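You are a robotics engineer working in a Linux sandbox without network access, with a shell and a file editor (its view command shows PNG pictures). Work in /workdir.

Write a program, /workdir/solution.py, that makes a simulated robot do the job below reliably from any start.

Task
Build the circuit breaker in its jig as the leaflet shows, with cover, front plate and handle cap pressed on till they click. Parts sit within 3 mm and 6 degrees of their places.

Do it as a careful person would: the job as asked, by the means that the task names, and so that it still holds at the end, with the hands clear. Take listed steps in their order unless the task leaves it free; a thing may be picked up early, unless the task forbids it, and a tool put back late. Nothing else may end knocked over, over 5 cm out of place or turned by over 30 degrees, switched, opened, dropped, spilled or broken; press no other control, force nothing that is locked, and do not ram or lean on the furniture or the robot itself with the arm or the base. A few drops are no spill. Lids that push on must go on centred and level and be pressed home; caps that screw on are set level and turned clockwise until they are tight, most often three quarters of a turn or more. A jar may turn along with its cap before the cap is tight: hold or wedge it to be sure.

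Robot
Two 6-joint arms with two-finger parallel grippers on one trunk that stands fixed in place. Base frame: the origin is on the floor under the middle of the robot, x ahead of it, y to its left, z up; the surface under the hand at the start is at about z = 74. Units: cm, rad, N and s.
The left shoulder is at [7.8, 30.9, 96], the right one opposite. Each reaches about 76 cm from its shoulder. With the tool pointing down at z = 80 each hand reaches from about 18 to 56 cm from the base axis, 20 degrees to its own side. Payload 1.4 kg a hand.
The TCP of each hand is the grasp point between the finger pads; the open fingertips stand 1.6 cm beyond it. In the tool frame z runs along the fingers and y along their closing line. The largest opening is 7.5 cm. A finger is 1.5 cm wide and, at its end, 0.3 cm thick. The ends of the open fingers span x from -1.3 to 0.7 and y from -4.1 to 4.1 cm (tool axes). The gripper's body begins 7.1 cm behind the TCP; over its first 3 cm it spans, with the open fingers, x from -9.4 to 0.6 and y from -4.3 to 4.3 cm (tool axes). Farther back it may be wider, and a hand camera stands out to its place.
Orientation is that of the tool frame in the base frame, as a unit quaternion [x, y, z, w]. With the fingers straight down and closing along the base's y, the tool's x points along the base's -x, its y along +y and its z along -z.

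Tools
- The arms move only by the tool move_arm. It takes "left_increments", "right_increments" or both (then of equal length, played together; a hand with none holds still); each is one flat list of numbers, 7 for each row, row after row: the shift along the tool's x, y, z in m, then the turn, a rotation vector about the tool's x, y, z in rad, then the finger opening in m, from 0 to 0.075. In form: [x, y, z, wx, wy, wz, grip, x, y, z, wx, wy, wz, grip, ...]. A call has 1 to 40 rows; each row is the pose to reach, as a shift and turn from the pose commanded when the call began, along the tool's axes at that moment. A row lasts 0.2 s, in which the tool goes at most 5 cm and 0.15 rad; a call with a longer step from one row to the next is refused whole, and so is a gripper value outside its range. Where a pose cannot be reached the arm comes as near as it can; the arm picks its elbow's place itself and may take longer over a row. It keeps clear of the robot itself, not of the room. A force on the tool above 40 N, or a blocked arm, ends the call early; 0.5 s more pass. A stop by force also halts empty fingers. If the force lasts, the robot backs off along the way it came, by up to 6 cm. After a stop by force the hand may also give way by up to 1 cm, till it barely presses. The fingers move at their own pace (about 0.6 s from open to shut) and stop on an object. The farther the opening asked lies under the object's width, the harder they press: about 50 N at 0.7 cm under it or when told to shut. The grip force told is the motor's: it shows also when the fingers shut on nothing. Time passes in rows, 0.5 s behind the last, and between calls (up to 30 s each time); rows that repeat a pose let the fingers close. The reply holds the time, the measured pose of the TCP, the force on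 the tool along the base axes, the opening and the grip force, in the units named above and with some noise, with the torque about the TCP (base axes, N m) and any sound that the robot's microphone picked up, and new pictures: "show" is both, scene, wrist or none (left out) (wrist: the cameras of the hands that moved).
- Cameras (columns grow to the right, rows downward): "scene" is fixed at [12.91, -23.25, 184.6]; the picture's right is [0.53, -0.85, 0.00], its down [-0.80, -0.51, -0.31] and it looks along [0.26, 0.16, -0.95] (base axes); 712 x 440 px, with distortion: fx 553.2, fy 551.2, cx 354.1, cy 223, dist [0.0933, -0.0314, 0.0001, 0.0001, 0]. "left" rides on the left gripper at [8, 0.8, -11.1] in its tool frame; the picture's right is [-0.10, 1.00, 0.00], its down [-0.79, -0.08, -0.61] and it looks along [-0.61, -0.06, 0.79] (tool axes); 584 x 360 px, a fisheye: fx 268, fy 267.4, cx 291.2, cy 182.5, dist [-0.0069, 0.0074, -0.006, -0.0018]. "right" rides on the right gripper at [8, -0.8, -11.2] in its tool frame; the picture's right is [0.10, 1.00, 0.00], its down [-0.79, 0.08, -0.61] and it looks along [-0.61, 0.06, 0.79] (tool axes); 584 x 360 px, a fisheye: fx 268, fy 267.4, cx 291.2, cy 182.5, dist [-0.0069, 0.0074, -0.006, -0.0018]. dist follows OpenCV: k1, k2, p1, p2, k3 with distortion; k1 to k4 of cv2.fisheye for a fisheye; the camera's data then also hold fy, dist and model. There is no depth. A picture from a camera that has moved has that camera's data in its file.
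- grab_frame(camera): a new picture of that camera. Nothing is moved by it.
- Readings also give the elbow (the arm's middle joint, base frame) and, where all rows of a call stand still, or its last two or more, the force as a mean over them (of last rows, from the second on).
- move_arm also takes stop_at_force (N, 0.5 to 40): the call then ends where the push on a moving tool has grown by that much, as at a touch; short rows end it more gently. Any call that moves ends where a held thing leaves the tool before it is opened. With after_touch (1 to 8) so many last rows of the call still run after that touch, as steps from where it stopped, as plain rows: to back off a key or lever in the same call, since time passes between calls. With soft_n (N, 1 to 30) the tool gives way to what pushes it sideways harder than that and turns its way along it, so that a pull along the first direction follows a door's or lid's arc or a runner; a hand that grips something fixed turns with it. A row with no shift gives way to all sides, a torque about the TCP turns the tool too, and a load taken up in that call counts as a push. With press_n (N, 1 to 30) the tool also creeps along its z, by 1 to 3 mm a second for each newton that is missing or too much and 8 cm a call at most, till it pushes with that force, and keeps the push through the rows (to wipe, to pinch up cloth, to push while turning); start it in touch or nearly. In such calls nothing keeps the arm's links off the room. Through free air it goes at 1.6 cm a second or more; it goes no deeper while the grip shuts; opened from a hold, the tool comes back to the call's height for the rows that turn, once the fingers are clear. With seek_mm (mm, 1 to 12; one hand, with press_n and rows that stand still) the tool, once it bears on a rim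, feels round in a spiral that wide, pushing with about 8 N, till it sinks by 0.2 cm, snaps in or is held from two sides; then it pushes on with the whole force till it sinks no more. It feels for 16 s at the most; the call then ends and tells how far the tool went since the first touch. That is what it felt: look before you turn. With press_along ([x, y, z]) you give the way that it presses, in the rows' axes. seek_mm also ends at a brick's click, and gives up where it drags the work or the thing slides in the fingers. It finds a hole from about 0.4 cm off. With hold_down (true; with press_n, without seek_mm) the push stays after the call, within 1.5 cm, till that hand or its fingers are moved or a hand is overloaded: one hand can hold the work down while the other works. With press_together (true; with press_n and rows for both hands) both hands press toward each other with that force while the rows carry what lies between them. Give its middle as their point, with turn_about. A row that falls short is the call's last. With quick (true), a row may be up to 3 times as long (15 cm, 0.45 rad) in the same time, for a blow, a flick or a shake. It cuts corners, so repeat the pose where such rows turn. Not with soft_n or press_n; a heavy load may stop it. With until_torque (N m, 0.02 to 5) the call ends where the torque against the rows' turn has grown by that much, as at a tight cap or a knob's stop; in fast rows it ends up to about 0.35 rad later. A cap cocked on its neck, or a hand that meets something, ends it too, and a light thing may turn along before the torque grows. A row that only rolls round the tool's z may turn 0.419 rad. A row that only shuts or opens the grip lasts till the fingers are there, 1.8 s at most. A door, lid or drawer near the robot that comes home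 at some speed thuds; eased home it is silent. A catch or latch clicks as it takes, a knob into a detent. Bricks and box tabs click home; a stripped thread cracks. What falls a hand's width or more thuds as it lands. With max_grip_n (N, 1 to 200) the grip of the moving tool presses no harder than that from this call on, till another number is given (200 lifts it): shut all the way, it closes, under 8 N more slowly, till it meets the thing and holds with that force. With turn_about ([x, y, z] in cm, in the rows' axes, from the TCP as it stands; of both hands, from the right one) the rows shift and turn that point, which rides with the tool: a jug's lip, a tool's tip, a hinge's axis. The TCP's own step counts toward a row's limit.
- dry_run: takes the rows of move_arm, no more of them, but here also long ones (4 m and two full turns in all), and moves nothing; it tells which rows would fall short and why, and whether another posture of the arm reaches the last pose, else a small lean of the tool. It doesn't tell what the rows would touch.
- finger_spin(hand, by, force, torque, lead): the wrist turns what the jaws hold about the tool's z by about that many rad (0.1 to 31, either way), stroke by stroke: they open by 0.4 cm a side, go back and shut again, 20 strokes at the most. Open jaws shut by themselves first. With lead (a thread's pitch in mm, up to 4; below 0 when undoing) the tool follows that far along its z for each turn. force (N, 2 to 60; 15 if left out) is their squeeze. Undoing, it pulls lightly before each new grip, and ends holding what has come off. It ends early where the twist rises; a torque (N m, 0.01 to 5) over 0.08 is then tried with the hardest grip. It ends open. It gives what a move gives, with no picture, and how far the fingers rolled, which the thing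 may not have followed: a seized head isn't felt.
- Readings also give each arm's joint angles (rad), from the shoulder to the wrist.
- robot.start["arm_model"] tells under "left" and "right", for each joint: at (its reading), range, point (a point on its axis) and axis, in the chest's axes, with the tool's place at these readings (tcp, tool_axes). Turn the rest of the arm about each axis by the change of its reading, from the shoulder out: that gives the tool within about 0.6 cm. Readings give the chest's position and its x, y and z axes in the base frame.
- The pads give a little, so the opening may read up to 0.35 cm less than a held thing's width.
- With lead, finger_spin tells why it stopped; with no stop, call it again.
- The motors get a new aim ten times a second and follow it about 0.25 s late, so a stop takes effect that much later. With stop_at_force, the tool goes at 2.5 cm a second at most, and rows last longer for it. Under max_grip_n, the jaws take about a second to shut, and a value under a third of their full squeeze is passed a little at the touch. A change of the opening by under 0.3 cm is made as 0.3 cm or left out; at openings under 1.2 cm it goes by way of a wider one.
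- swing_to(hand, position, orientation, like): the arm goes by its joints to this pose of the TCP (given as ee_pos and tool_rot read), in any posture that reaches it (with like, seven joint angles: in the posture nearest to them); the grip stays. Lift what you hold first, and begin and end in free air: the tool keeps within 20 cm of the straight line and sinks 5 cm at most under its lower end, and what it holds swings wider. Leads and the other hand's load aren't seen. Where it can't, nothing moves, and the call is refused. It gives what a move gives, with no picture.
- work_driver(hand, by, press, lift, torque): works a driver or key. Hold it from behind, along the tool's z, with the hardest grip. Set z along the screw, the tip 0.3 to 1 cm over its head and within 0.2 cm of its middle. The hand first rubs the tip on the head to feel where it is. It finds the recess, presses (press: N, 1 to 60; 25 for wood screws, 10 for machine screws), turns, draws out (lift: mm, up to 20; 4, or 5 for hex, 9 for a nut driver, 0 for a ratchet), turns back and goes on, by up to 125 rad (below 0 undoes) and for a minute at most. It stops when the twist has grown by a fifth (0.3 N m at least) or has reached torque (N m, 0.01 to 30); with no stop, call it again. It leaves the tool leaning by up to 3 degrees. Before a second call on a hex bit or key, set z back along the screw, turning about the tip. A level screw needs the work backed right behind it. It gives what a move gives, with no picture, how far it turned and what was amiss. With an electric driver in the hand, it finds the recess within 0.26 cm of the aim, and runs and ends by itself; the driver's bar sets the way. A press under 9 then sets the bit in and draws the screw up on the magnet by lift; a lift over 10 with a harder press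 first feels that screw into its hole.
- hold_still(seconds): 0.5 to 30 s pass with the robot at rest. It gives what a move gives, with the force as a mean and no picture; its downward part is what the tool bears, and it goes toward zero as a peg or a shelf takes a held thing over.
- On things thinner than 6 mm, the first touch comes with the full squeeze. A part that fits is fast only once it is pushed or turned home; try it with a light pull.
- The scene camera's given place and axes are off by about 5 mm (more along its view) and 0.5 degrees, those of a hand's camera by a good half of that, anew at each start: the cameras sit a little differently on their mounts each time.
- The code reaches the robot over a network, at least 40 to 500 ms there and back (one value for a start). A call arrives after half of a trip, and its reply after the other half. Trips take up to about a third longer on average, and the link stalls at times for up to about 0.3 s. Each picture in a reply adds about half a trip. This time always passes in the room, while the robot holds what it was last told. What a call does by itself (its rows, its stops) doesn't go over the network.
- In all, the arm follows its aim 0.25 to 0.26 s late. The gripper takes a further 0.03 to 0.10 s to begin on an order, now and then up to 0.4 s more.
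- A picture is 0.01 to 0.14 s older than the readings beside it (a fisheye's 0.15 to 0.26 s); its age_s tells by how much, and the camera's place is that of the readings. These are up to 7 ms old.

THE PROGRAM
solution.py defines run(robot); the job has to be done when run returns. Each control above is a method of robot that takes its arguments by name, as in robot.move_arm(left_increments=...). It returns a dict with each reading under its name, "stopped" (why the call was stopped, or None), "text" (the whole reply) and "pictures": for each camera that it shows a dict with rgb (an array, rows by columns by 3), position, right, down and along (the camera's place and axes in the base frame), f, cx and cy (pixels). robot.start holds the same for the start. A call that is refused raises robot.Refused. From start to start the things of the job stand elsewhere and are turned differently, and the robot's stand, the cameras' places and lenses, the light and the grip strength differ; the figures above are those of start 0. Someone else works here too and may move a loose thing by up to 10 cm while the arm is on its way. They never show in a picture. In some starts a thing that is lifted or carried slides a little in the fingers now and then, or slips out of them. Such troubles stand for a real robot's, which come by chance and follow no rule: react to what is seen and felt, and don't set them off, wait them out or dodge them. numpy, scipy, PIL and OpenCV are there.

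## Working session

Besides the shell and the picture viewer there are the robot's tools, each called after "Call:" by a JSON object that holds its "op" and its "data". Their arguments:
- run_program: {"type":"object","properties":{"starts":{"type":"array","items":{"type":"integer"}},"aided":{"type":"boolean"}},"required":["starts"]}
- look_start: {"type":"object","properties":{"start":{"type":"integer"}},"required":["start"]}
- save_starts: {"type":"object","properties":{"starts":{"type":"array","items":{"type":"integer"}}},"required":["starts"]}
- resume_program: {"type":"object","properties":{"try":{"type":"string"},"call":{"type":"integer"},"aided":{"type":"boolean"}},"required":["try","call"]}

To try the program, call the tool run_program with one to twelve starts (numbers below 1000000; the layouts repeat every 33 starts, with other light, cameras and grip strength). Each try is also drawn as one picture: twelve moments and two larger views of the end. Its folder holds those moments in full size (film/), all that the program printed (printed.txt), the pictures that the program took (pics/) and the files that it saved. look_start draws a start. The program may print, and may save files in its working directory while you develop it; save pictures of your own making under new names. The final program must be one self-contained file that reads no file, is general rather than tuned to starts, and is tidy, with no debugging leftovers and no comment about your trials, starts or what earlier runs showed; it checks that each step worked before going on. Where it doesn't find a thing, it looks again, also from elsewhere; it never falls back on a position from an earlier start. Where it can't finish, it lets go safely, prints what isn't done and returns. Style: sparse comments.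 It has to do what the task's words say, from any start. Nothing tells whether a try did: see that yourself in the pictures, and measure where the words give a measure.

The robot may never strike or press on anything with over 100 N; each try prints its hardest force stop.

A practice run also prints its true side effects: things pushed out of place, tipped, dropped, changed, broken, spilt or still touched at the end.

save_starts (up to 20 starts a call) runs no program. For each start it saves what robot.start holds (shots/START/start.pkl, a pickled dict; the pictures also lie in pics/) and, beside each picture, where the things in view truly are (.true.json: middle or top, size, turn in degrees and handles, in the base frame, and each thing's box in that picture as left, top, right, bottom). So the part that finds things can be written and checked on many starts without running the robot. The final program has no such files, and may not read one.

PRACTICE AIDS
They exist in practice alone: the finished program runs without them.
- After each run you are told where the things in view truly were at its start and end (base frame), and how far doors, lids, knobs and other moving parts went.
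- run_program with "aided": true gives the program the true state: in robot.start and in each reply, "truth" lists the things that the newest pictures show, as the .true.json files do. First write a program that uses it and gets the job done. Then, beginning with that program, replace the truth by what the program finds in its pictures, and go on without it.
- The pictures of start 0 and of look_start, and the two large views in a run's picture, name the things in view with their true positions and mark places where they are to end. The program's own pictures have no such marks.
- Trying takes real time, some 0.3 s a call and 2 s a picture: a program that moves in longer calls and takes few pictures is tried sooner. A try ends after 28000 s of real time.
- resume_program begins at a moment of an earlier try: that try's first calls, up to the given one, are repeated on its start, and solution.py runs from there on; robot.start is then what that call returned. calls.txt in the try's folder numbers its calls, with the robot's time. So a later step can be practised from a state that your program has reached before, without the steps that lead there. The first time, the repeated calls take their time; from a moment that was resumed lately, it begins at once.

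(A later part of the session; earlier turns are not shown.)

```bash
cd /workdir && cat src/l_work.py
```

```text
# ---------------------------------------------------------------- taking and putting down

def stand_off(world, plan):
    arm, tool, relief = plan.arm, plan.thing.place @ plan.grasp, world.relief()
    arm.grip = plan.opening
    top = shifted(tool, EZ * (relief.headroom(arm, tool) + 0.7))
    for back in (3, 1.5, 0):
        way = np.array([shifted(top, -tool[:3, 2] * s) for s in np.linspace(0, back, 4)])
        if arm.room(way).min() > 0 and relief.air(arm, way).min() > 0.5:
            break
    return way[-1]


def grab(world, plan):
    arm, thing = plan.arm, plan.thing
    tool, high = thing.place @ plan.grasp, np.inf
    for allowed in (0.3, 0.35, 0.5, 0.6):
        arm.stroke(tool, world.relief().headroom(arm, tool))
        off = untwist(inv(tool) @ arm.tool)
        say('   at', off[:3], np.degrees(off[3:]), arm.force)
        before, high = high, arm.tool[2, 3] - tool[2, 3]
        down = high < max(0.7, before - 0.25) and norm(arm.learn(0.7, 0.7)) < allowed
        if down or high > max(0.7, before - 0.25):
            break
    if not down:
        raise Trouble('the fingers do not get down round the %s' % thing.kind.name, thing.middle)
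    if plan.grasps is PINCHES:
        arm.lower(shifted(tool, -EZ), 1)
    arm.set_grip(0)
    say('   grip %.2f of %.2f' % (arm.opening, plan.width))
    if not max(plan.width - 0.4, plan.width / 3) < arm.opening < plan.span + 0.3:
        arm.release(plan.opening)
        raise Trouble('the fingers missed the %s' % thing.kind.name, thing.middle)
    world.things.remove(thing)
    for other in filter(is_stray, world.things):
        other.astray |= norm(other.middle - thing.middle) < 8
    arm.held = Held(world, arm, thing, inv(plan.shut @ twist(untwist(inv(tool) @ arm.tool) * (1, 0, 1, 0, 1, 0))))
    arm.held.astray = thing.kind is BARRIER or isinstance(plan.grasps, Clutches)


def fetch(world, plan, wary):
    arm, thing = plan.arm, plan.thing
    near = stand_off(world, plan)
    world.travel(arm, shifted(near, EZ * 2), plan.opening)
    arm.rehearse(near)
    if is_stray(thing):
        return grab(world, plan)
    view = arm.picture()
    confirm(world, view, thing)
    signs = cap_signs(world, view, thing) if thing.kind is CAP else [0]
    if signs[0] < max(signs) - 0.4:
        thing.sure = False
        raise Trouble('the handle cap lies another way round')
    if wary and intruder(world, view, (thing.place @ plan.grasp)[:3, 3], 7, thing):
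        raise Trouble('something stands next to the %s' % thing.kind.name, thing.middle)
    grab(world, plan)


def hand_over(world, plan):
    """Each hand comes in from its own side; the one that gives keeps still till the other has hold."""
    giver, onward, taker = plan.arm, plan.onward, plan.onward.arm
    offered, away = plan.goal @ inv(giver.held.place), EY * 8 * np.sign(giver.chain.base[1])
    waiting = shifted(plan.goal @ onward.grasp, EZ * 6 - away)
    world.travel(giver, shifted(offered, away))
    world.drive(taker, waiting, onward.opening)
    giver.slide(offered)
    onward.thing = Thing(BARRIER, giver.tool @ giver.held.place)
    world.things.append(onward.thing)
    try:
        near = stand_off(world, onward)
        taker.slide(near)
        taker.rehearse(near)
        grab(world, onward)
    except Trouble as trouble:
        world.things.remove(onward.thing)
        taker.slide(shifted(taker.tool, EZ * 3))
        taker.slide(waiting)
        raise Trouble(str(trouble))
    giver.release(giver.opening + 1.6)
    giver.slide(giver.tool @ pose(EZ * -5), 1.5)
    giver.slide(shifted(giver.tool, away))


def let_go(world, arm, place, host=None):
    """Opens the fingers as wide as there is room for and takes the hand up. Gives the part and the pose that it was let go at."""
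    held, relief = arm.held, world.relief()
    arm.relax()
    tool = arm.tool
    least = np.clip(relief.gap(tool, held.width + 0.4), 0.05, 0.35) - 0.05
    spreads = list(itertools.takewhile(lambda s: relief.gap(tool, held.width + s + 0.4) > least, np.arange(0.3, 2, 0.2)))
    thing = Thing(held.kind, place, host, True)
    thing.home = True if not host or held.kind.clicks and arm.clicked else None
    world.things.append(thing)
    arm.release(held.width + max(spreads + [0.6]))
    arm.slide(shifted(arm.tool, EZ * (world.relief().headroom(arm, arm.tool) + 1)), 1.2)
    return thing, tool


def put_down(world, arm, goal, wary):
    held, kind = arm.held, arm.held.kind
    tool = goal @ inv(held.place)
    near = shifted(tool, EZ * (world.relief().headroom(arm, tool) + 2.5))
    world.travel(arm, shifted(near, EZ * 2))
    arm.rehearse(near)
    view = arm.picture()
    held.slid(world, view)
    middle = apply(goal, kind.shape.centre)
    if wary and intruder(world, view, middle, kind.shape.radius + 3):
        raise Trouble('the spot for the %s is not free' % kind.name, middle)
    tool = goal @ inv(held.place)
    if arm.room(tool) < -0.1 or world.relief().gap(tool, held.width) < -0.3:
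        tool = shifted(near, -EZ * (apply(near @ held.place, kind.shape.points)[:, 2].min() - TABLE))
    arm.stroke(shifted(tool, -EZ * 0.6), near[2, 3] - tool[2, 3] - 1)
    say('   down', (arm.tool @ held.place - goal)[:3, 3], arm.force)
    if arm.tool[2, 3] > tool[2, 3] + (1.6 if held.astray else 0.7):
        raise Trouble('the spot for the %s is not free' % kind.name, middle)
    thing, _ = let_go(world, arm, flattened(kind, arm.tool @ held.place))
    thing.astray = held.astray


def set_aside(world, arm):
    """Puts what the hand holds on a free spot of the table."""
    kind, relief, now = arm.held.kind, world.relief(), arm.tool @ arm.held.place
    goals = np.array([shifted(turn(EZ, a), spot) @ pose(-apply(rest, kind.shape.centre) * (1, 1, 0)) @ rest
                      for rest in kind.rests for spot in free_spots(world, kind, relief) for a in range(0, 360, 15)])
    tools = goals @ inv(arm.held.place)
    cost = strain(arm, tools, 4) + np.linalg.norm(tools[:, :3, 3] - arm.tool[:3, 3], axis=1) / 30 + DICE.random(len(tools))
    cost += 9 * np.maximum(0.2 - relief.gap(tools, arm.opening + 1.5), 0) - 4 * goals[:, 2, :3] @ now[2, :3]
    put_down(world, arm, goals[np.argmin(cost)], False)


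# ---------------------------------------------------------------- fitting a part in

class Doubt:
    """How far a part may truly be from where it is believed to be, narrowed down by where it comes to rest."""

    SPOTS = np.array(list(itertools.product(np.arange(-0.48, 0.5, 0.04), repeat=2)))

    def __init__(self, sight, vague):
        self.errors = (DICE.standard_t(4, (3000, 3)) * 0.05 + DICE.standard_t(3, (3000, 1)) * 0.1 * sight) * vague
        self.short, self.weights = 0.4 * DICE.random(3000) ** 4, np.ones(3000)

    def passing(self, xy, play, blur):
        off = np.abs(xy[..., None, :] + self.errors[:, :2])
        return 0.9 / (1 + np.exp(np.minimum((off - play) / blur, 30))).prod(-1)

    def aim(self, gates):
        return self.SPOTS[np.argmax(self.passing(self.SPOTS, gates[:, 1:].min(0), 0.03) @ self.weights)]

    def through(self, rest, gates, lowest, highest):
        """Takes in where the part came to rest; gives the chance that it has passed these guides."""
        z, free, held_up = rest[2] + self.errors[:, 2], 1, 0.003
        for level, *play in gates:
            passes = self.passing(rest[:2], play, 0.02)
            held_up, free = held_up + free * (1 - passes) * np.exp(-0.5 * ((z - level) / 0.1) ** 2), free * passes
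        down = free * np.exp(-0.5 * ((z - np.clip(z, lowest, highest + self.short)) / 0.1) ** 2)
        self.weights, chance = self.weights * (held_up + down), self.weights @ down
        return chance / self.weights.sum()


def peck(arm, seat, top, levels):
    """Lowers the held part over its seat from level to level, till it is held up. Gives where it has got to."""
    levels = np.hstack([levels[0]] + [np.linspace(a, b, int((a - b) / 1.2) + 2)[1:] for a, b in zip(levels, levels[1:])])
    for k, z in enumerate(levels):
        tool = shifted(seat @ inv(arm.held.place), EZ * z)
        if k:
            arm.lower(tool, levels[k - 1] - z)
        else:
            arm.stroke(tool, top - z)
            arm.learn(0.3)
        off = untwist(inv(seat) @ arm.tool @ arm.held.place)
        say('   peck', off[:3], np.degrees(off[3:]), '%.2f' % z, arm.force, arm.clicked)
        if off[2] > z + 0.5:
            break
    return off[:3]


def feel_in(world, plan):
    """Brings the held part down into its seat, a little aside each time that it comes to rest on a rim."""
    arm, held, kind, relief = plan.arm, plan.arm.held, plan.thing.kind, world.relief()
    seat, doubt, arm.clicked = world.jig.place @ plan.goal, None, False
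    tool = seat @ inv(held.place)
    top = max(relief.headroom(arm, tool), kind.gates[0, 0] + 0.6)
    edge_on = kind is BARRIER or abs(tool[0, :3] @ held.sight) > 0.74
    world.travel(arm, shifted(tool, EZ * (top + 2.3)))
    arm.rehearse(shifted(tool, EZ * (top + 0.3)))

    def hover():
        arm.slide(shifted(arm.tool, EZ * (max(top + 1.5, 5.5) - (arm.tool @ held.place - seat)[2, 3])), 1.5)

    for attempt in range(24):
        moved = not doubt
        if kind is BARRIER:
            hover()
        if attempt % 3 == 1 or not doubt:
            view = arm.picture()
            seen = find_seat(world, view, kind, plan.goal)
            seat = seat @ twist(untwist(inv(seat) @ seen) / 2) if doubt else seen
            moved |= held.slid(world, view)
        if edge_on and moved and kind is not BARRIER:
            hover()
        if edge_on and moved or kind is BARRIER:
            side = side_view(world, arm, plan.goal)
            moved |= bool(side) and measure_held(world, arm, side, plan.goal, seat, 0 if moved else 0.2)
        if moved:
            tool = world.jig.place @ plan.goal @ inv(held.place)
            doubt = Doubt(held.deep * held.sight @ held.place[:3, :3], held.vague)
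            drop = max(0.1 - relief.holding(tool, held.width), 0)
            if drop > max(kind.drop + 0.3, kind.gates[-1, 0] / 2) or arm.room(tool) < -0.1:
                raise Trouble('the %s sits badly in the fingers' % kind.name)
            top = max(relief.headroom(arm, tool), kind.gates[0, 0] + 0.6)
            floor = drop - 0.3 if drop > 0.3 else -0.9
            gates = kind.gates[kind.gates[:, 0] > min(floor + 0.25, kind.gates[0, 0] - 0.01)]
        aim = doubt.aim(gates)
        rest = peck(arm, seat @ pose((*aim, 0)), top, sorted({max(z - 0.9, floor) for z in (*gates[:, 0], 0)}, reverse=True))
        chance = doubt.through(rest + (*aim, 0), gates, -9 if drop else 0, max(drop, 0.3 * kind.clicks))
        say('   aim', aim, 'through %.2f drop %.2f' % (chance, drop))
        if chance > max(0.9 - 0.1 * attempt, 0.5) or arm.clicked and kind.clicks:
            return
    raise Trouble('the %s does not go in' % kind.name)


def push(world, arm, tool, width, forces):
    """Presses with the fingertips on the top of a part, over where they held it."""
    opening, back = arm.grip, arm.tool
    arm.set_grip(width - 1.1)
    arm.stroke(shifted(tool, -EZ * (world.relief().gap(tool, arm.grip) + 0.4)), 2.4)
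    arm.press(apply(arm.tool, (0.1, 0, 1.6)), forces)
    arm.slide(back, 1.2)
    arm.set_grip(opening)


def take_back(world, plan, thing, place, grasp):
    """Takes hold again of a part that lies askew in its seat."""
    again = copy.copy(plan)
    again.thing, again.opening, again.grasp, again.shut = thing, plan.arm.grip, grasp, grasp
    seat, thing.local = thing.local, place
    try:
        grab(world, again)
    finally:
        thing.local = seat


def settle(world, plan, thing, tool, fussy):
    """Sees to it that a part which was let go at that pose is home."""
    arm, kind, back, opening = plan.arm, thing.kind, plan.arm.tool, plan.arm.grip
    for pushes in range(3):
        home, place = sits(world, arm, thing)
        if home and not kind.clicks:
            thing.local = place
            return
        say('   DOES NOT SIT')
        off = np.full(6, 9) if place is None else np.abs(untwist(inv(thing.local) @ place))
        if (off > (1.2, 1.2, 3, 0.3, 0.3, 0.3)).any():
            raise Trouble('the %s is not in its place' % kind.name)
        if norm(arm.tool - back) > 1:
            world.travel(arm, shifted(back, EZ * 2), opening)
            arm.slide(back)
        if pushes == 2 or off[:2].max() > 0.5:
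            break
        push(world, arm, tool, plan.width, FIRM if kind.clicks else (8,))
        if kind.clicks and arm.clicked:
            return
    if fussy:
        take_back(world, plan, thing, place, inv(thing.place) @ tool)
        raise Trouble('the %s does not sit right' % kind.name)
    world.doubts.append('the %s may not be home' % kind.name)


def insert(world, plan, fussy):
    arm, held, kind, seat = plan.arm, plan.arm.held, plan.thing.kind, world.jig.place @ plan.goal
    try:
        feel_in(world, plan)
    except Trouble:
        if not arm.held and norm((arm.tool @ held.place - seat)[:2, 3]) < 4:
            world.things.append(Thing(kind, plan.goal, world.jig, True))
            world.things[-1].home = None
        raise
    if kind.clicks and not arm.clicked:
        arm.press(apply(arm.tool @ held.place, kind.shape.centre), FIRM)
        if not arm.clicked and norm((arm.tool @ held.place - seat)[:3, 3]) > 0.8:
            raise Trouble('the %s does not click' % kind.name)
    say('   end', untwist(inv(seat) @ arm.tool @ held.place)[:3])
    thing, tool = let_go(world, arm, plan.goal, world.jig)
    if not thing.home:
        settle(world, plan, thing, tool, fussy)
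        thing.home = True


def empty_hands(world):
    for arm in world.arms:
        if arm.held:
            set_aside(world, arm)


def next_move(world, kind, seat):
    things = [t for t in world.all(kind) if t.host is not world.jig]
    if not things:
        look_everywhere(world, kind)
        raise Trouble('no %s is to be seen' % kind.name)
    for thing in things:
        if thing.astray:
            examine_stray(world, thing)
        if not thing.sure:
            examine(world, thing)
    return plan_move(world, things, seat)


def carry_out(world, plan, troubles):
    """Does what is left to do of a plan."""
    if not any(arm.held for arm in world.arms):
        fetch(world, plan, troubles < 2)
    if plan.onward and plan.arm.held:
        hand_over(world, plan)
    plan = plan.onward or plan
    if plan.drop is None:
        put_down(world, plan.arm, plan.goal, troubles < 2)
    else:
        insert(world, plan, troubles < 6)
        if plan.thing.kind in ORDER[:ORDER.index(COVER)]:
            check_neighbours(world, plan.arm)


def put_right(world):
    """Looks after the parts in the jig that may not be home, and takes out one that is not. Gives that move."""
    for thing in [t for t in world.things if t.home is None]:
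        recheck(world, thing)
    for thing in [t for t in world.things if not t.home] + [t for t in world.loose() if t.kind is not BARRIER and overlap(t, world.jig)]:
        if thing.astray:
            examine_stray(world, thing)
        plan = cheapest(relay(world, thing, rest=rest) for rest in {0, rest_of(thing.kind, thing.place)})
        if plan.cost > 9:
            plan = cheapest([plan, relay(world, thing, rest=None)])
        if np.isinf(plan.cost):
            world.things.remove(thing)
            raise Trouble('the %s lies askew in the jig, out of reach of the fingers' % thing.kind.name, thing.middle)
        thing.home = None if thing.host else True
        return plan


def advance(world):
    """Brings the next part to its seat, by way of other spots on the table where need be."""
    troubles, spot, plan, left, kind = 0, None, None, len(open_steps(world)), open_steps(world)[0][0]
    for _ in range(18):
        try:
            if spot is not None:
                look_again(world, spot, kind)
                spot = None
            mark(world, troubles)
            if not any(arm.held and arm.held.kind is BARRIER and arm.held.troubles < 2 for arm in world.arms):
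                plan = None
                empty_hands(world)
                world.solve(1)
                plan = put_right(world)
                if not plan and len(open_steps(world)) < left:
                    return
                plan = plan or next_move(world, *open_steps(world)[0])
            say(plan.thing.kind.name, (plan.onward or plan).goal[:3, 3], describe(world, plan))
            carry_out(world, plan, troubles)
        except Trouble as trouble:
            say('TROUBLE', trouble)
            troubles, spot = troubles + 1, trouble.spot
            if troubles > 8:
                raise
            if plan:
                plan.shun()
            for arm in world.arms:
                if arm.held:
                    arm.held.troubles += 1
    raise Trouble('a part cannot be brought to its place')


def clear_away(world):
    for _ in range(4):
        try:
            empty_hands(world)
            for arm in world.arms:
                world.park(arm)
            return
        except Trouble as trouble:
            print('While clearing away:', trouble)


def open_steps(world):
    return [(kind, seat) for kind in ORDER for seat in kind.seats if not world.all(JIG) or not world.occupant(kind, seat)]


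def run(robot):
    world = World(robot)
    try:
        take_stock(world)
        while open_steps(world):
            advance(world)
    except Trouble as trouble:
        print('Stopped: %s. Not fitted: %s.' % (trouble, ', '.join(kind.name for kind, _ in open_steps(world))))
    clear_away(world)
    if world.doubts:
        print('Not sure: %s.' % '; '.join(world.doubts))
    elif not open_steps(world):
        print('The circuit breaker is built.')
```

```bash
cd /workdir && cat src/k_close.py
```

```text
# ---------------------------------------------------------------- close looks

def line_of_sight(view, fit):
    sight = apply(fit.place, fit.focus) - view.place[:3, 3]
    return sight / norm(sight)


def levelled(view, fit, thing, doubt=0.04):
    """How far to move a fit along its line of sight towards the thing's height: a part's size tells its distance poorly."""
    focus, sight = apply(fit.place, fit.focus), line_of_sight(view, fit)
    back = norm(focus - view.place[:3, 3]) * swell(thing.kind, sight)
    rise = apply(thing.place, fit.focus)[2] - focus[2] - back * sight[2]
    return sight * (back + rise * sight[2] / (sight[2] ** 2 + doubt + (tilt(view.tool @ DOWN) / 45) ** 2))


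def sight(world, view, thing, place, reach):
    """The thing near that place, as a close picture shows it: (score, fit)."""
    shape, hidden = thing.kind.shape, world.scene(view, [thing])
    middle = pose(apply(place, shape.centre))
    poses = [middle @ turn(EZ, a) @ inv(middle) @ place for a in (0, -10, 10, -20, 20)[:1 if thing.kind is RACK else 5]]
    likeness, guess = search(view, shape, poses, reach, hidden)[0]
    fit = Fit(view, [(shape, place)] + hidden, (2, 2, 0.25, 0.004, 0.004, 0.3), (6, 4, 3, 2, 2, 2), guess=guess)
    say('   sight %.2f+%.2f' % (likeness, fit.score), (fit.place - place)[:3, 3], '%.1f' % heading(fit.place @ inv(place)))
    return likeness + fit.score, fit


def confirm(world, view, thing):
    """Corrects the place of a part, and the calibration for this posture, from a close picture. A barrier goes by its slot."""
    thing = thing.host or thing
    fallen = tilt(thing.place) > 5 and thing.kind is not CAP
    if thing.kind is not JIG:
        score, fit = sight(world, view, thing, thing.place, 0.5 if thing.kind is RACK else 1.5)
        if score < (0.7 if fallen or thing.kind in (TOGGLE, RACK) else 1.0):
            raise Trouble('the %s is not where it was' % thing.kind.name, thing.middle)
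        place = shifted(fit.place, levelled(view, fit, thing))
        world.move(thing, shifted(place, EZ * (thing.place - place)[2, 3]))
        if fit.score < 0.6 or fallen:
            return
        world.sightings.append(Sighting(view, thing, fit))
    fit = Fit(view, world.case(view), (0.6, 0.6, 0.4, 0.008, 0.008, 0.02), (8, 6, 4, 3, 2, 2))
    if fit.score > 0.65 and fit.seen > 150:
        world.sightings.append(Sighting(view, world.jig, fit))
    before, place = view.tool, thing.place
    world.solve()
    view.arm.locate(view)
    say('   solved', (view.tool - before)[:3, 3], (thing.place - place)[:3, 3])


def intruder(world, view, point, radius, own=None):
    """Whether something that is not known stands near a point."""
    spots = [spot for spot in blobs(world, [view], 3.5) if norm((spot - point)[:2]) < radius]
    return any(not own or cv2.pointPolygonTest(footprint(own), tuple(spot[:2]), True) < -1 for spot in spots)


def lettering(view, kind, place):
    """How well the top of a part matches its label, read upright."""
    text, width = kind.label
    ink = cv2.putText(np.zeros((120, 300), np.uint8), text, (20, 90), cv2.FONT_HERSHEY_SIMPLEX, 3, 255, 13)
    x, y, w, h = cv2.boundingRect(ink)
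    ink = cv2.resize(ink[y:y + h, x:x + w], (int(width / 0.04), 15), interpolation=cv2.INTER_AREA)
    ink = cv2.GaussianBlur(np.pad(ink, 3).astype(np.float32), (0, 0), 1.2)
    x, y = np.meshgrid(np.arange(0.6, -0.61, -0.04), np.arange(1, -1.01, -0.04), indexing='ij')
    top = np.stack([x, y, 0 * x + kind.shape.hi[2]], -1)
    seen = view.sample(view.pixels(apply(place, top)).reshape(*x.shape, 2))[..., 0]
    return np.abs(cv2.matchTemplate(seen, ink, cv2.TM_CCOEFF_NORMED)).max()


def ridge(profile):
    return profile - np.maximum(np.minimum.accumulate(profile), np.minimum.accumulate(profile[::-1])[::-1])


def cap_signs(world, view, thing):
    """How much a picture speaks for each way round of the cap: its top has a white line, its foot the socket."""
    x, y = np.meshgrid(np.linspace(-0.5, 0.5, 21), np.linspace(-0.75, 0.75, 11), indexing='ij')
    eye, signs = view.place[:3, 3], np.zeros(4)
    for k, place in enumerate(thing.place @ CAP.twins):
        points = apply(place, np.c_[x.ravel(), y.ravel(), np.full(x.size, CAP.shape.hi[2])])
        far = np.linalg.norm(points - eye, axis=1)
        rays = (points - eye) / far[:, None]
        facing = -rays.mean(0) @ place[:3, 2]
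        if facing > 0.3 and (cast(world.scene(view, [thing]), eye, rays)[0] < far).mean() < 0.1:
            red, green, _ = np.moveaxis(view.sample(view.pixels(points).reshape(*x.shape, 2)), -1, 0)
            pale, middle = green[:, 1:-1].mean(1) / (red[:, 1:-1].mean(1) + 1), red[7:14].mean(0)
            hollow = 1 - middle[4:7].mean() / (min(middle[:2].mean(), middle[-2:].mean()) + 1)
            if ridge(pale).max() > 0.15:
                signs[k] += 2.5
            elif hollow > 0.11:
                signs[k - 2] += min(7 * hollow, 2.5)
            elif facing > 0.45:
                signs[[k, k - 2]] -= 0.5
    return signs


def spine_step(world, view, thing, place):
    """How much a picture speaks for a barrier lying that way round: the step of its spine shows as a thin line."""
    x, z = np.meshgrid(np.arange(-2.56, -1.3, 0.04), np.arange(0.5, 5.2, 0.2))
    eye = view.place[:3, 3]
    ahead = apply(inv(place), eye) - (-1.96, 0, 2.8)
    points = apply(place, np.stack([x, 0 * x + 0.14 * np.sign(ahead[1]), z], -1)).reshape(-1, 3)
    far, uv = np.linalg.norm(points - eye, axis=1), view.pixels(points)
    clear = view.inside(uv) & (cast(world.scene(view, [thing]), eye, (points - eye) / far[:, None])[0] > far)
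    rows = clear.reshape(x.shape).all(1)
    if rows.sum() < 6 or ahead[0] < 0.2 * norm(ahead) or abs(ahead[1]) < 0.3 * norm(ahead):
        return 0
    light = np.median(np.log(view.sample(uv.reshape(*x.shape, 2)).sum(2)[rows] + 30), 0)
    return np.clip(max(ridge(light)[6:-8].max(), ridge(-light)[6:-8].max()) / 0.04 - 1, -0.5, 1.5)


def top_edge(view, place):
    """How thick the top of a standing barrier shows at its one end, in the middle and at its other end."""
    x, y = np.meshgrid(np.linspace(-2.6, 2.6, 53), np.linspace(-0.46, 0.46, 47), indexing='ij')
    light = view.sample(view.pixels(apply(place, np.stack([x, y, 0 * x + 5.6], -1))).reshape(*x.shape, 2))[..., ::2].sum(2)
    slopes = [np.gradient(zone.mean(0)) for zone in (light[:5], light[12:-12], light[-5:])]
    return np.array([(slope[23:].argmin() + 23 - slope[:23].argmax()) * 0.02 for slope in slopes])


def flattened(kind, place):
    """The nearest place in which the part rests on the table."""
    rest = kind.rests[rest_of(kind, place)]
    level = turn(EZ, heading(place @ inv(rest))) @ rest
    return shifted(level, (apply(place, kind.balance) - apply(level, kind.balance)) * (1, 1, 0) + EZ * TABLE)


def find_spine(world, views, thing):
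    """The place of a stray barrier, with its spine where the pictures show it."""
    facing, level = thing.place[:3, 1], max(thing.place @ BARRIER.twins, key=lambda t: t[2, 2])
    places = [free_fit(world, [view], BARRIER, level, (0.4, 0.4, 0.2, 0.03, 0.03, 0.03), [thing]).place for view in views]
    evidence = np.sum([[spine_step(world, view, thing, way) for way in place @ BARRIER.twins] for view, place in zip(views, places)], 0)
    say('   spine', evidence)
    if level[2, 2] > 0.8:
        thick = np.median([top_edge(view, place) for view, place in zip(views, places)], 0) - 0.3
        evidence = np.maximum(evidence, 0) / 2 + thick @ np.array([(20, 6, -6, 0), (-14, 14, -14, 0), (-6, 6, 20, 0)]) - (2, 3, 2, 0)
        say('   top', thick, evidence)
    place = level @ BARRIER.twins[evidence.argmax()]
    return max(place, place @ CAPSIZE, key=lambda t: t[:3, 1] @ facing + 2 * t[2, 2])


def examine_stray(world, thing):
    """Finds anew, from near by, how a part lies that may have fallen or be propped on something."""
    kind, middle, views = thing.kind, thing.middle, []
    for arm, bearing in itertools.product(world.nearest_arms(middle), (0, 45, -45, 90, -90, 130, -130)):
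        if len(views) < 5:
            views += clearest(world, world.look(arm, middle, 17, 0, 20, bearing), middle, 2, [thing])
    world.things.remove(thing)
    relief, options = world.relief(world.all(RACK) + world.all(BARRIER)), []
    for fit in sorted(stray_fits(world, views, kind, np.r_[middle[:2], TABLE], 5), key=lambda f: -f.score * f.seen):
        flat = flattened(kind, fit.place)
        place = flat if kind is not BARRIER and np.abs(apply(flat - fit.place, kind.shape.points)[:, 2]).max() < 0.5 else fit.place
        if len(options) < 6 and plausible(world, relief, kind, place) and not any(alike(kind, place, t, 0.5, 0.2) for _, t in options):
            options.append((2 * fit.score if kind is BARRIER else judge(world, Thing(kind, place), views, 0.4)[0], place))
    if kind is not BARRIER:
        options.append((judge(world, thing, views, 0.6)[0] + 0.1 if views else 1, thing.place))
    say('   astray', kind.name, *['%.2f %s %s |' % (s, apply(t, kind.shape.centre), t[2, :3]) for s, t in options])
    score, place = max(options[:1] if kind is BARRIER else options, key=lambda option: option[0], default=(0, None))
    if score < 0.8:
        raise Trouble('the %s is not where it was' % kind.name, middle)
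    world.things.append(thing)
    world.move(thing, as_before(kind, place, thing.place))
    if kind is BARRIER:
        thing.local, thing.sure = find_spine(world, views, thing), True
    thing.astray = False


def examine(world, thing):
    """Settles which way round a part stands that looks much the same when turned."""
    kind, evidence = thing.kind, np.zeros(len(thing.kind.twins))
    for arm, bearing in itertools.product(world.nearest_arms(thing.middle), (0, 90, -90, 45, -45, 130, -130)):
        views = world.look(arm, thing.middle, 16, 0, 25 if kind is CAP else 10, bearing)
        for view in clearest(world, views, thing.middle, kind.shape.radius, [thing]):
            if kind is TOGGLE:
                scores = np.array([sight(world, view, thing, way, 1.5)[0] for way in thing.place @ kind.twins])
                if scores.max() < 0.65:
                    raise Trouble('the %s is not where it was' % kind.name, thing.middle)
                evidence += 8 * scores
                continue
            confirm(world, view, thing)
            if kind is CAP:
                evidence += cap_signs(world, view, thing)
            else:
                evidence += [10 * lettering(view, kind, way) for way in thing.place @ kind.twins]
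        say('   examine', kind.name, evidence)
        if np.diff(np.sort(evidence))[-1] > 1:
            break
    world.move(thing, thing.place @ kind.twins[evidence.argmax()])
    thing.sure = True


def look_again(world, spot, sought):
    """Forgets the loose parts round a spot that are no longer there, and finds them anew."""
    spot, views = np.r_[spot[:2], TABLE], []
    for arm, (far, lean, bearing) in itertools.product(world.nearest_arms(spot), ((30, 0, 0), (26, 10, 60), (26, 10, -60))):
        if len(views) < 3:
            views += world.look(arm, spot, far, 0, lean, bearing)
    spots = [spot]
    for thing in [t for t in world.things if t.kind in ORDER and t.host is not world.jig and (t.kind is sought or not t.host)]:
        seeing = clearest(world, views, thing.middle, thing.kind.shape.radius, [thing])[:3]
        if seeing and norm(thing.middle - spot) < 18:
            score, fits = judge(world, thing, seeing, 1.0)
            say('   still there?', thing.kind.name, thing.middle, '%.2f' % score, np.array([fit.score for fit in fits]))
            if max(fit.score for fit in fits) < 0.4 if thing.host else score < 1.0 or norm((thing.middle - spot)[:2]) < 1:
                world.things.remove(thing)
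                spots += [thing.middle] * (norm((thing.middle - spot)[:2]) > 4)
    detect_missing(world, views, spots, sought)


def look_everywhere(world, sought):
    """Looks over the whole table for what is missing, from other places each time."""
    views = [view for arm in world.arms for spot in SURVEY[arm.side]
             for view in world.look(arm, np.r_[spot + DICE.uniform(-5, 5, 2), TABLE], 28, DICE.uniform(-40, 40))]
    views += [view for arm in world.arms for view in world.look(arm, world.jig.middle, 26, 0, 15, DICE.uniform(-60, 60))]
    detect_missing(world, views, [world.jig.middle + EX * x for x in (-5, 5)], sought)


def texture(view):
    detail = np.log(view.rgb + 15)
    detail -= cv2.GaussianBlur(detail, (0, 0), 2.5)
    return detail / np.sqrt(cv2.GaussianBlur((detail ** 2).sum(2), (0, 0), 4) + 0.002)[..., None]


class Held(Thing):
    """A part in the fingers; its place is given in the tool's frame.

    vague, deep: how much less sure that is than after a plain grip, all round and along the camera's line of sight.
    """

    def __init__(self, world, arm, thing, guess):
        super().__init__(thing.kind, guess)
        self.width, self.troubles, ahead = arm.opening, 0, apply(guess, thing.kind.shape.centre) - arm.eye[:3, 3]
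        self.vague, self.deep = 1, 2.5 if thing.kind is BARRIER else 1 + (tilt(arm.tool @ DOWN) / 40) ** 2
        self.bias, self.sight = ahead * swell(thing.kind, arm.tool[:3, :3] @ ahead), ahead / norm(ahead)
        if thing.kind is not BARRIER:
            view = arm.picture()
            fit = self.fit(world, view, (0.4, 0.05, 0.3, 0.003, 0.006, 0.006), view.tool)
            self.bias = levelled(view, fit, thing, 0.35) @ view.tool[:3, :3]
            change = untwist(inv(guess) @ shifted(inv(view.tool) @ fit.place, self.bias))
            self.local = guess @ twist(change * np.clip(fit.score / 0.3 - 1, 0, 1))
            self.remember(view, fit)
            off = untwist(self.local @ inv(guess))
            say('   held %.2f' % fit.score, off[:3], np.degrees(off[3:]), 'bias %.2f' % self.bias[2])

    def shown(self, view):
        return self.kind.shape, view.tool @ shifted(self.local, -self.bias)

    def fit(self, world, view, spread, frame, guess=None):
        return Fit(view, [self.shown(view)] + world.scene(view, [self]), spread, (8, 6, 4, 3, 2, 2), frame, guess)

    def remember(self, view, fit):
        window = np.stack(np.meshgrid(np.arange(120, 460), np.arange(60, 330)), -1)
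        which = cast([self.shown(view), (hand(round(view.opening, 1)), view.tool)], view.place[:3, 3], view.rays(window))[3]
        part, fingers = (cv2.dilate(np.float32(which == k).reshape(window.shape[:2]), np.ones((n, n))) for k, n in ((0, 3), (1, 5)))
        self.mask = part * (1 - fingers)
        self.look = texture(view)[60:330, 120:460] * self.mask[..., None]
        self.score, self.sight = fit.score, line_of_sight(view, fit) @ view.tool[:3, :3]

    def still(self, view):
        """Whether the part shows on the very pixels that it did."""
        now = texture(view)[35:355, 114:466]
        scale = (self.look ** 2).sum() * cv2.matchTemplate((now ** 2).sum(2), self.mask, cv2.TM_CCORR)
        match = cv2.matchTemplate(now, self.look, cv2.TM_CCORR) / np.sqrt(np.maximum(scale, 1e-6))
        say('   still %.2f of %.2f' % (match[24:27, 5:8].max(), match.max()))
        return match[24:27, 5:8].max() >= max(match.max(), 0.35)

    def slid(self, world, view):
        """Whether the part has slid in the fingers; if so, its place follows."""
        if self.kind is BARRIER or self.still(view):
            return False
        shape, across = self.kind.shape, np.cross(view.tool[:3, 1], EZ)
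        upright = pose(view.tool[:3, 3], np.c_[across / norm(across), view.tool[:3, 1], np.cross(across / norm(across), view.tool[:3, 1])])
        fit = self.fit(world, view, (0.1, 0.03, 0.4, 0.003, 0.02, 0.006), upright)
        if fit.score < 0.75 * self.score:
            poses = [view.tool @ turn(EY, a) @ self.local for a in (0, -10, 10, -20, 20, -35, 35)]
            others = [self.fit(world, view, (1, 0.03, 1, 0.003, 0.5, 0.006), upright, guess)
                      for _, guess in search(view, shape, poses, 1.5, world.scene(view, [self]))[:3]]
            fit = max([fit] + [other for other in others if other.score > fit.score + 0.15], key=lambda f: f.score)
        seen = shifted(inv(view.tool) @ fit.place, self.bias)
        moved = np.sqrt((np.cross(apply(seen, shape.marks) - apply(self.local, shape.marks), self.sight) ** 2).sum(1).mean())
        off = untwist(seen @ inv(self.local))
        say('   hand %.2f' % fit.score, off[:3], np.degrees(off[3:]), 'moved %.2f' % moved)
        if fit.score < 0.4 or moved < 0.1:
            return False
        self.local, self.vague = seen, 1.6
        self.remember(view, fit)
        return True


def side_viewpoint(world, arm, tool, goal):
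    """From where the other hand sees a place in the jig from the side, well clear of this one."""
    other, point = world.other(arm), apply(world.jig.place @ goal, EZ * 5)
    (x, y, _), way = point - other.chain.base, -EY * np.sign(other.chain.base[1])
    across, taken = 90 * way[1] - np.degrees(np.arctan2(y, x)), cKDTree(apply(tool, HAND_POINTS))
    for far, lean, share in itertools.product((26, 31, 36, 41), (35, 25), (0.7, 0.4, 1, 0.2)):
        t = world.viewpoint(other, point, far, 0, lean, across * share)
        if t is not None and extent(t[None], other.grip, way) + extent(tool[None], arm.grip, -way) < 0:
            if taken.query(apply(t, np.vstack([HAND_POINTS, finger_points(other.grip)])))[0].min() > 8:
                return t


def side_view(world, arm, goal):
    """The other hand's picture of a place in the jig, if it gets one."""
    other, viewpoint = world.other(arm), side_viewpoint(world, arm, arm.tool, goal)
    if viewpoint is None:
        world.park(other)
        return None
    if norm((other.tool - viewpoint)[:3, 3]) > 2:
        world.drive(other, viewpoint)
    view = other.picture()
    view.beside = [(hand(round(arm.opening, 1)), arm.tool)]
    return view


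def find_square(view, place, hidden, reach, angles, cell=0.05):
    """A barrier shows as a plain square, whatever lies behind it. Gives (score, its shift and turn in its own plane)."""
    shape, eye, slack, found = BARRIER.shape, view.place[:3, 3], int(reach / cell), []
    middle = place @ pose(shape.centre)
    face = 0.14 * np.sign(apply(inv(middle), eye)[1])
    wide, high = np.rint(np.ptp(shape.points, axis=0)[::2] / cell).astype(int) + 1
    x, z = np.meshgrid(*[(np.arange(n + 2 * slack) - (n - 1) / 2 - slack) * cell for n in (wide, high)])
    sides, ends, inner = np.zeros((3, high, wide), np.float32)
    sides[:, [0, -1]], ends[[0, -1]], inner[5:-5, 5:-5] = 1, 1, -0.06
    for angle in np.radians(angles):
        points = apply(middle @ twist(np.r_[0, face, 0, 0, angle, 0]), np.stack([x, 0 * x, z], -1))
        rays = (points - eye)[::4, ::4]
        far = np.linalg.norm(rays, axis=2)
        clear = cast(hidden, eye, (rays / far[..., None]).reshape(-1, 3))[0].reshape(far.shape) > far - 0.1
        clear = cv2.resize(cv2.erode(clear.astype(np.float32), np.ones((5, 5))), x.shape[::-1])
        if not (clear[np.hypot(x, z) < 2] > 0.5).any():
            continue
        seen = np.log(view.sample(view.pixels(points).reshape(*x.shape, 2)) + 15)
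        dz, dx = (np.linalg.norm(d, axis=2) / cell for d in np.gradient(seen, axis=(0, 1)))
        unlike = np.linalg.norm(seen - np.median(seen[(np.hypot(x, z) < 2) & (clear > 0.5)], axis=0), axis=2)
        total = sum(cv2.matchTemplate(np.float32(np.tanh(m) * clear), t, cv2.TM_CCORR)
                    for m, t in ((dx / 0.8, sides), (dz / 0.8, ends), (np.maximum(unlike / 0.2 - 1, 0), inner)))
        row, col = np.unravel_index(total.argmax(), total.shape)
        length = ((sides + ends) * clear[row:row + high, col:col + wide]).sum()
        shift = rot(EY * angle) @ (np.array([col - slack, 0, row - slack]) * cell)
        found.append((total.max(), total.max() / max(length, 100), np.r_[shift, 0, angle, 0]))
    return max(found, key=lambda f: f[0], default=(0, 0, np.zeros(6)))[1:]


def measure_held(world, arm, view, goal, seat, least):
    """Corrects the place of a part in the fingers by how the side view shows it over its seat. Gives whether it has."""
    held, middle = arm.held, pose(arm.held.kind.shape.centre)
    place, hidden = find_seat(world, view, held.kind, goal) @ inv(seat) @ arm.tool @ held.place, world.scene(view)
    if held.kind is BARRIER:
        score, change = find_square(view, place, hidden, 0.8, np.arange(-6, 6.1, 0.5))
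        if score < 0.5 or np.abs(change[[0, 2, 4]] / (0.8, 0.8, 0.1)).max() > 0.9:
            change = find_square(view, place, hidden, 2.2, np.arange(-36, 37, 2), 0.1)[1]
            score, more = find_square(view, place @ middle @ twist(change) @ inv(middle), hidden, 0.3, np.arange(-2, 2.1, 0.5))
            change = untwist(twist(change) @ twist(more))
    else:
        fit = Fit(view, [(held.kind.shape, place)] + hidden, (0.4, 0.1, 0.2, 0.003, 0.02, 0.006), (8, 6, 4, 3, 2, 2))
        score, change = fit.score - 0.1, untwist(inv(place @ middle) @ fit.place @ middle) * (1, 0, 0.5, 0, 1, 0)
    say('   side %.2f' % score, change[:3], np.degrees(change[3:]))
    if score < 0.45 or norm(change * (1, 1, 0.5, 0, 2.8, 0)) < least:
        return False
    held.local, held.deep = held.local @ middle @ twist(change) @ inv(middle), 0.6
    held.bias = held.bias + held.local[:3, :3] @ change[:3]
    return True


def barrier_sits(world, view, thing):
    seat = find_seat(world, view, BARRIER, thing.local)
    score, off = find_square(view, seat, world.scene(view, [thing]), 1.2, np.arange(-12, 12.1))
    say('   side sits %.2f' % score, off[:3], np.degrees(off[3:]))
    return score > 0.3 and norm(off[:3]) < 0.35 and abs(off[4]) < 0.1


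def find_seat(world, view, kind, goal):
    """Where the picture puts a place in the jig."""
    jig, reaches, shapes = world.jig, (6, 4, 3, 2, 2, 2), world.case(view)
    frame = pose((jig.place @ goal)[:3, 3])
    fit = Fit(view, shapes, (0.3, 0.3, 0.2, 0.004, 0.004, 0.008), reaches, frame)
    for step in (0.5, 1, 1.5):
        if fit.score < 0.66 - step / 8 and fit.seen > 80:
            fit = max([fit] + [Fit(view, shapes, (0.6, 0.6, 0.3, 0.006, 0.006, 0.012), reaches, frame, shifted(jig.place, step * d))
                               for d in (EX, -EX, EY, -EY)], key=lambda f: f.score * (f.seen > 80))
    if fit.score > 0.65 and fit.seen > 80:
        world.sightings.append(Sighting(view, jig, fit))
    place = fit.place if fit.score > 0.4 and fit.seen > 40 else jig.place
    off = untwist(inv(goal) @ inv(jig.place) @ fit.place @ goal)
    say('   jig %.2f %d' % (fit.score, fit.seen), off[:3], np.degrees(off[3:]))
    for host in world.all(kind.host):
        shapes = [(host.kind.shape, place @ host.local)] + world.scene(view, [host])
        fit = Fit(view, shapes, (0.06, 0.06, 0.002, 0.0002, 0.0002, 0.01), reaches[2:])
        off = untwist(inv(place @ host.kind.seats[0]) @ fit.place)
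        say('   host %.2f %d' % (fit.score, fit.seen), off[:3], np.degrees(off[3:]))
        place = (fit.place if fit.score > 0.4 else place @ host.local) @ inv(host.kind.seats[0])
    return place @ goal


def whereabouts(world, views, thing):
    """Whether these pictures together show a part in its seat, and where in the jig, if at all. No more are taken than needed."""
    shape, middle, place, weight, pull = thing.kind.shape, pose(thing.kind.shape.centre), None, 0, 0
    play = np.diag([0.1, 0.1, 0.06, *[0.035 if thing.kind is BARRIER else 0.012] * 2, 0.03]) ** 2
    for view in views:
        seat, hidden = find_seat(world, view, thing.kind, thing.seat), world.scene(view, [thing])
        fit = Fit(view, [(shape, seat)] + hidden, (0.3, 0.3, 0.3, 0.05, 0.05, 0.05), (8, 6, 4, 3, 2, 2))
        if fit.score < 0.45 and fit.seen > 20:
            poses = [seat @ middle @ turn(axis, a) @ inv(middle) for axis in (EX, EY, EZ) for a in (-16, -6, 6, 16)]
            fits = [Fit(view, [(shape, seat)] + hidden, (1, 1, 1, 0.2, 0.2, 0.2), (6, 4, 3, 2, 2, 2), guess=guess)
                    for _, guess in search(view, shape, poses, 2.5, known=hidden)[:3]]
            fit = max([fit] + [f for f in fits if f.seen > 20 and norm(apply(f.place - seat, shape.centre)[:2]) < 2], key=lambda f: f.score)
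        say('   sits %.2f %d' % (fit.score, fit.seen))
        if fit.score > 0.45:
            sighting, to_middle = Sighting(view, thing, fit), adjoint(inv(middle))
            sure = np.linalg.inv(to_middle @ np.linalg.inv(sighting.white.T @ sighting.white) @ to_middle.T + play / 2)
            weight, pull = weight + sure, pull + sure @ to_middle @ (untwist(inv(seat) @ view.place @ inv(sighting.back)) + sighting.pull)
            off = np.linalg.solve(weight, pull)
            misfit = off @ np.linalg.solve(np.linalg.inv(weight) + play / 2, off)
            say('   off', off[:3], np.degrees(off[3:]), 'misfit %.1f' % misfit)
            if misfit < 12:
                return True, thing.seat @ twist(np.clip(off, -0.12, 0.12) * (1, 1, 0, 0, 0, 1))
            place = thing.seat @ middle @ twist(off) @ inv(middle)
    return place is not None and norm(off[:3]) < 0.2 and norm(off[3:]) < 0.07, place


def views_round(world, arms, thing):
    for arm, bearing in itertools.product(arms, (0, 70, -70)):
        views = world.look(arm, thing.middle, 20, 0, 20, bearing)
        yield from clearest(world, views, thing.middle + EZ * thing.kind.shape.centre[2], 1, [thing])


def sits(world, arm, thing):
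    """The whereabouts of a part that this hand has let go, as seen from over it or else from farther off."""
    side = thing.kind is BARRIER and side_view(world, arm, thing.local)
    if side and barrier_sits(world, side, thing):
        return True, thing.local
    return whereabouts(world, itertools.chain([] if side else [arm.picture()], views_round(world, [arm], thing)), thing)


def recheck(world, thing):
    """Finds out whether a part is home or lies near its seat; if it is not to be seen there, it is forgotten."""
    home, place = whereabouts(world, views_round(world, world.nearest_arms(thing.middle), thing), thing)
    if place is None:
        world.things.remove(thing)
        raise Trouble('the %s is not in its place' % thing.kind.name, thing.middle)
    thing.home, thing.astray, thing.local = home and not thing.kind.clicks, not home and thing.kind is not BARRIER, place


def check_neighbours(world, arm):
    """Casts doubt on the parts that were fitted before and no longer show where they should."""
    view = arm.latest
    jig = find_seat(world, view, JIG, np.eye(4))
    for thing in [t for t in world.things[:-1] if t.host is world.jig]:
        fit = Fit(view, [(thing.kind.shape, jig @ thing.local)] + world.scene(view, [thing]),
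                  (0.1, 0.1, 0.03, 0.003, 0.003, 0.02), (4, 3, 2, 2))
        if fit.seen > 60 and fit.score < 0.3:
            say('   GONE?', thing.kind.name, thing.local[:3, 3], '%.2f %d' % (fit.score, fit.seen))
            thing.home = None
```

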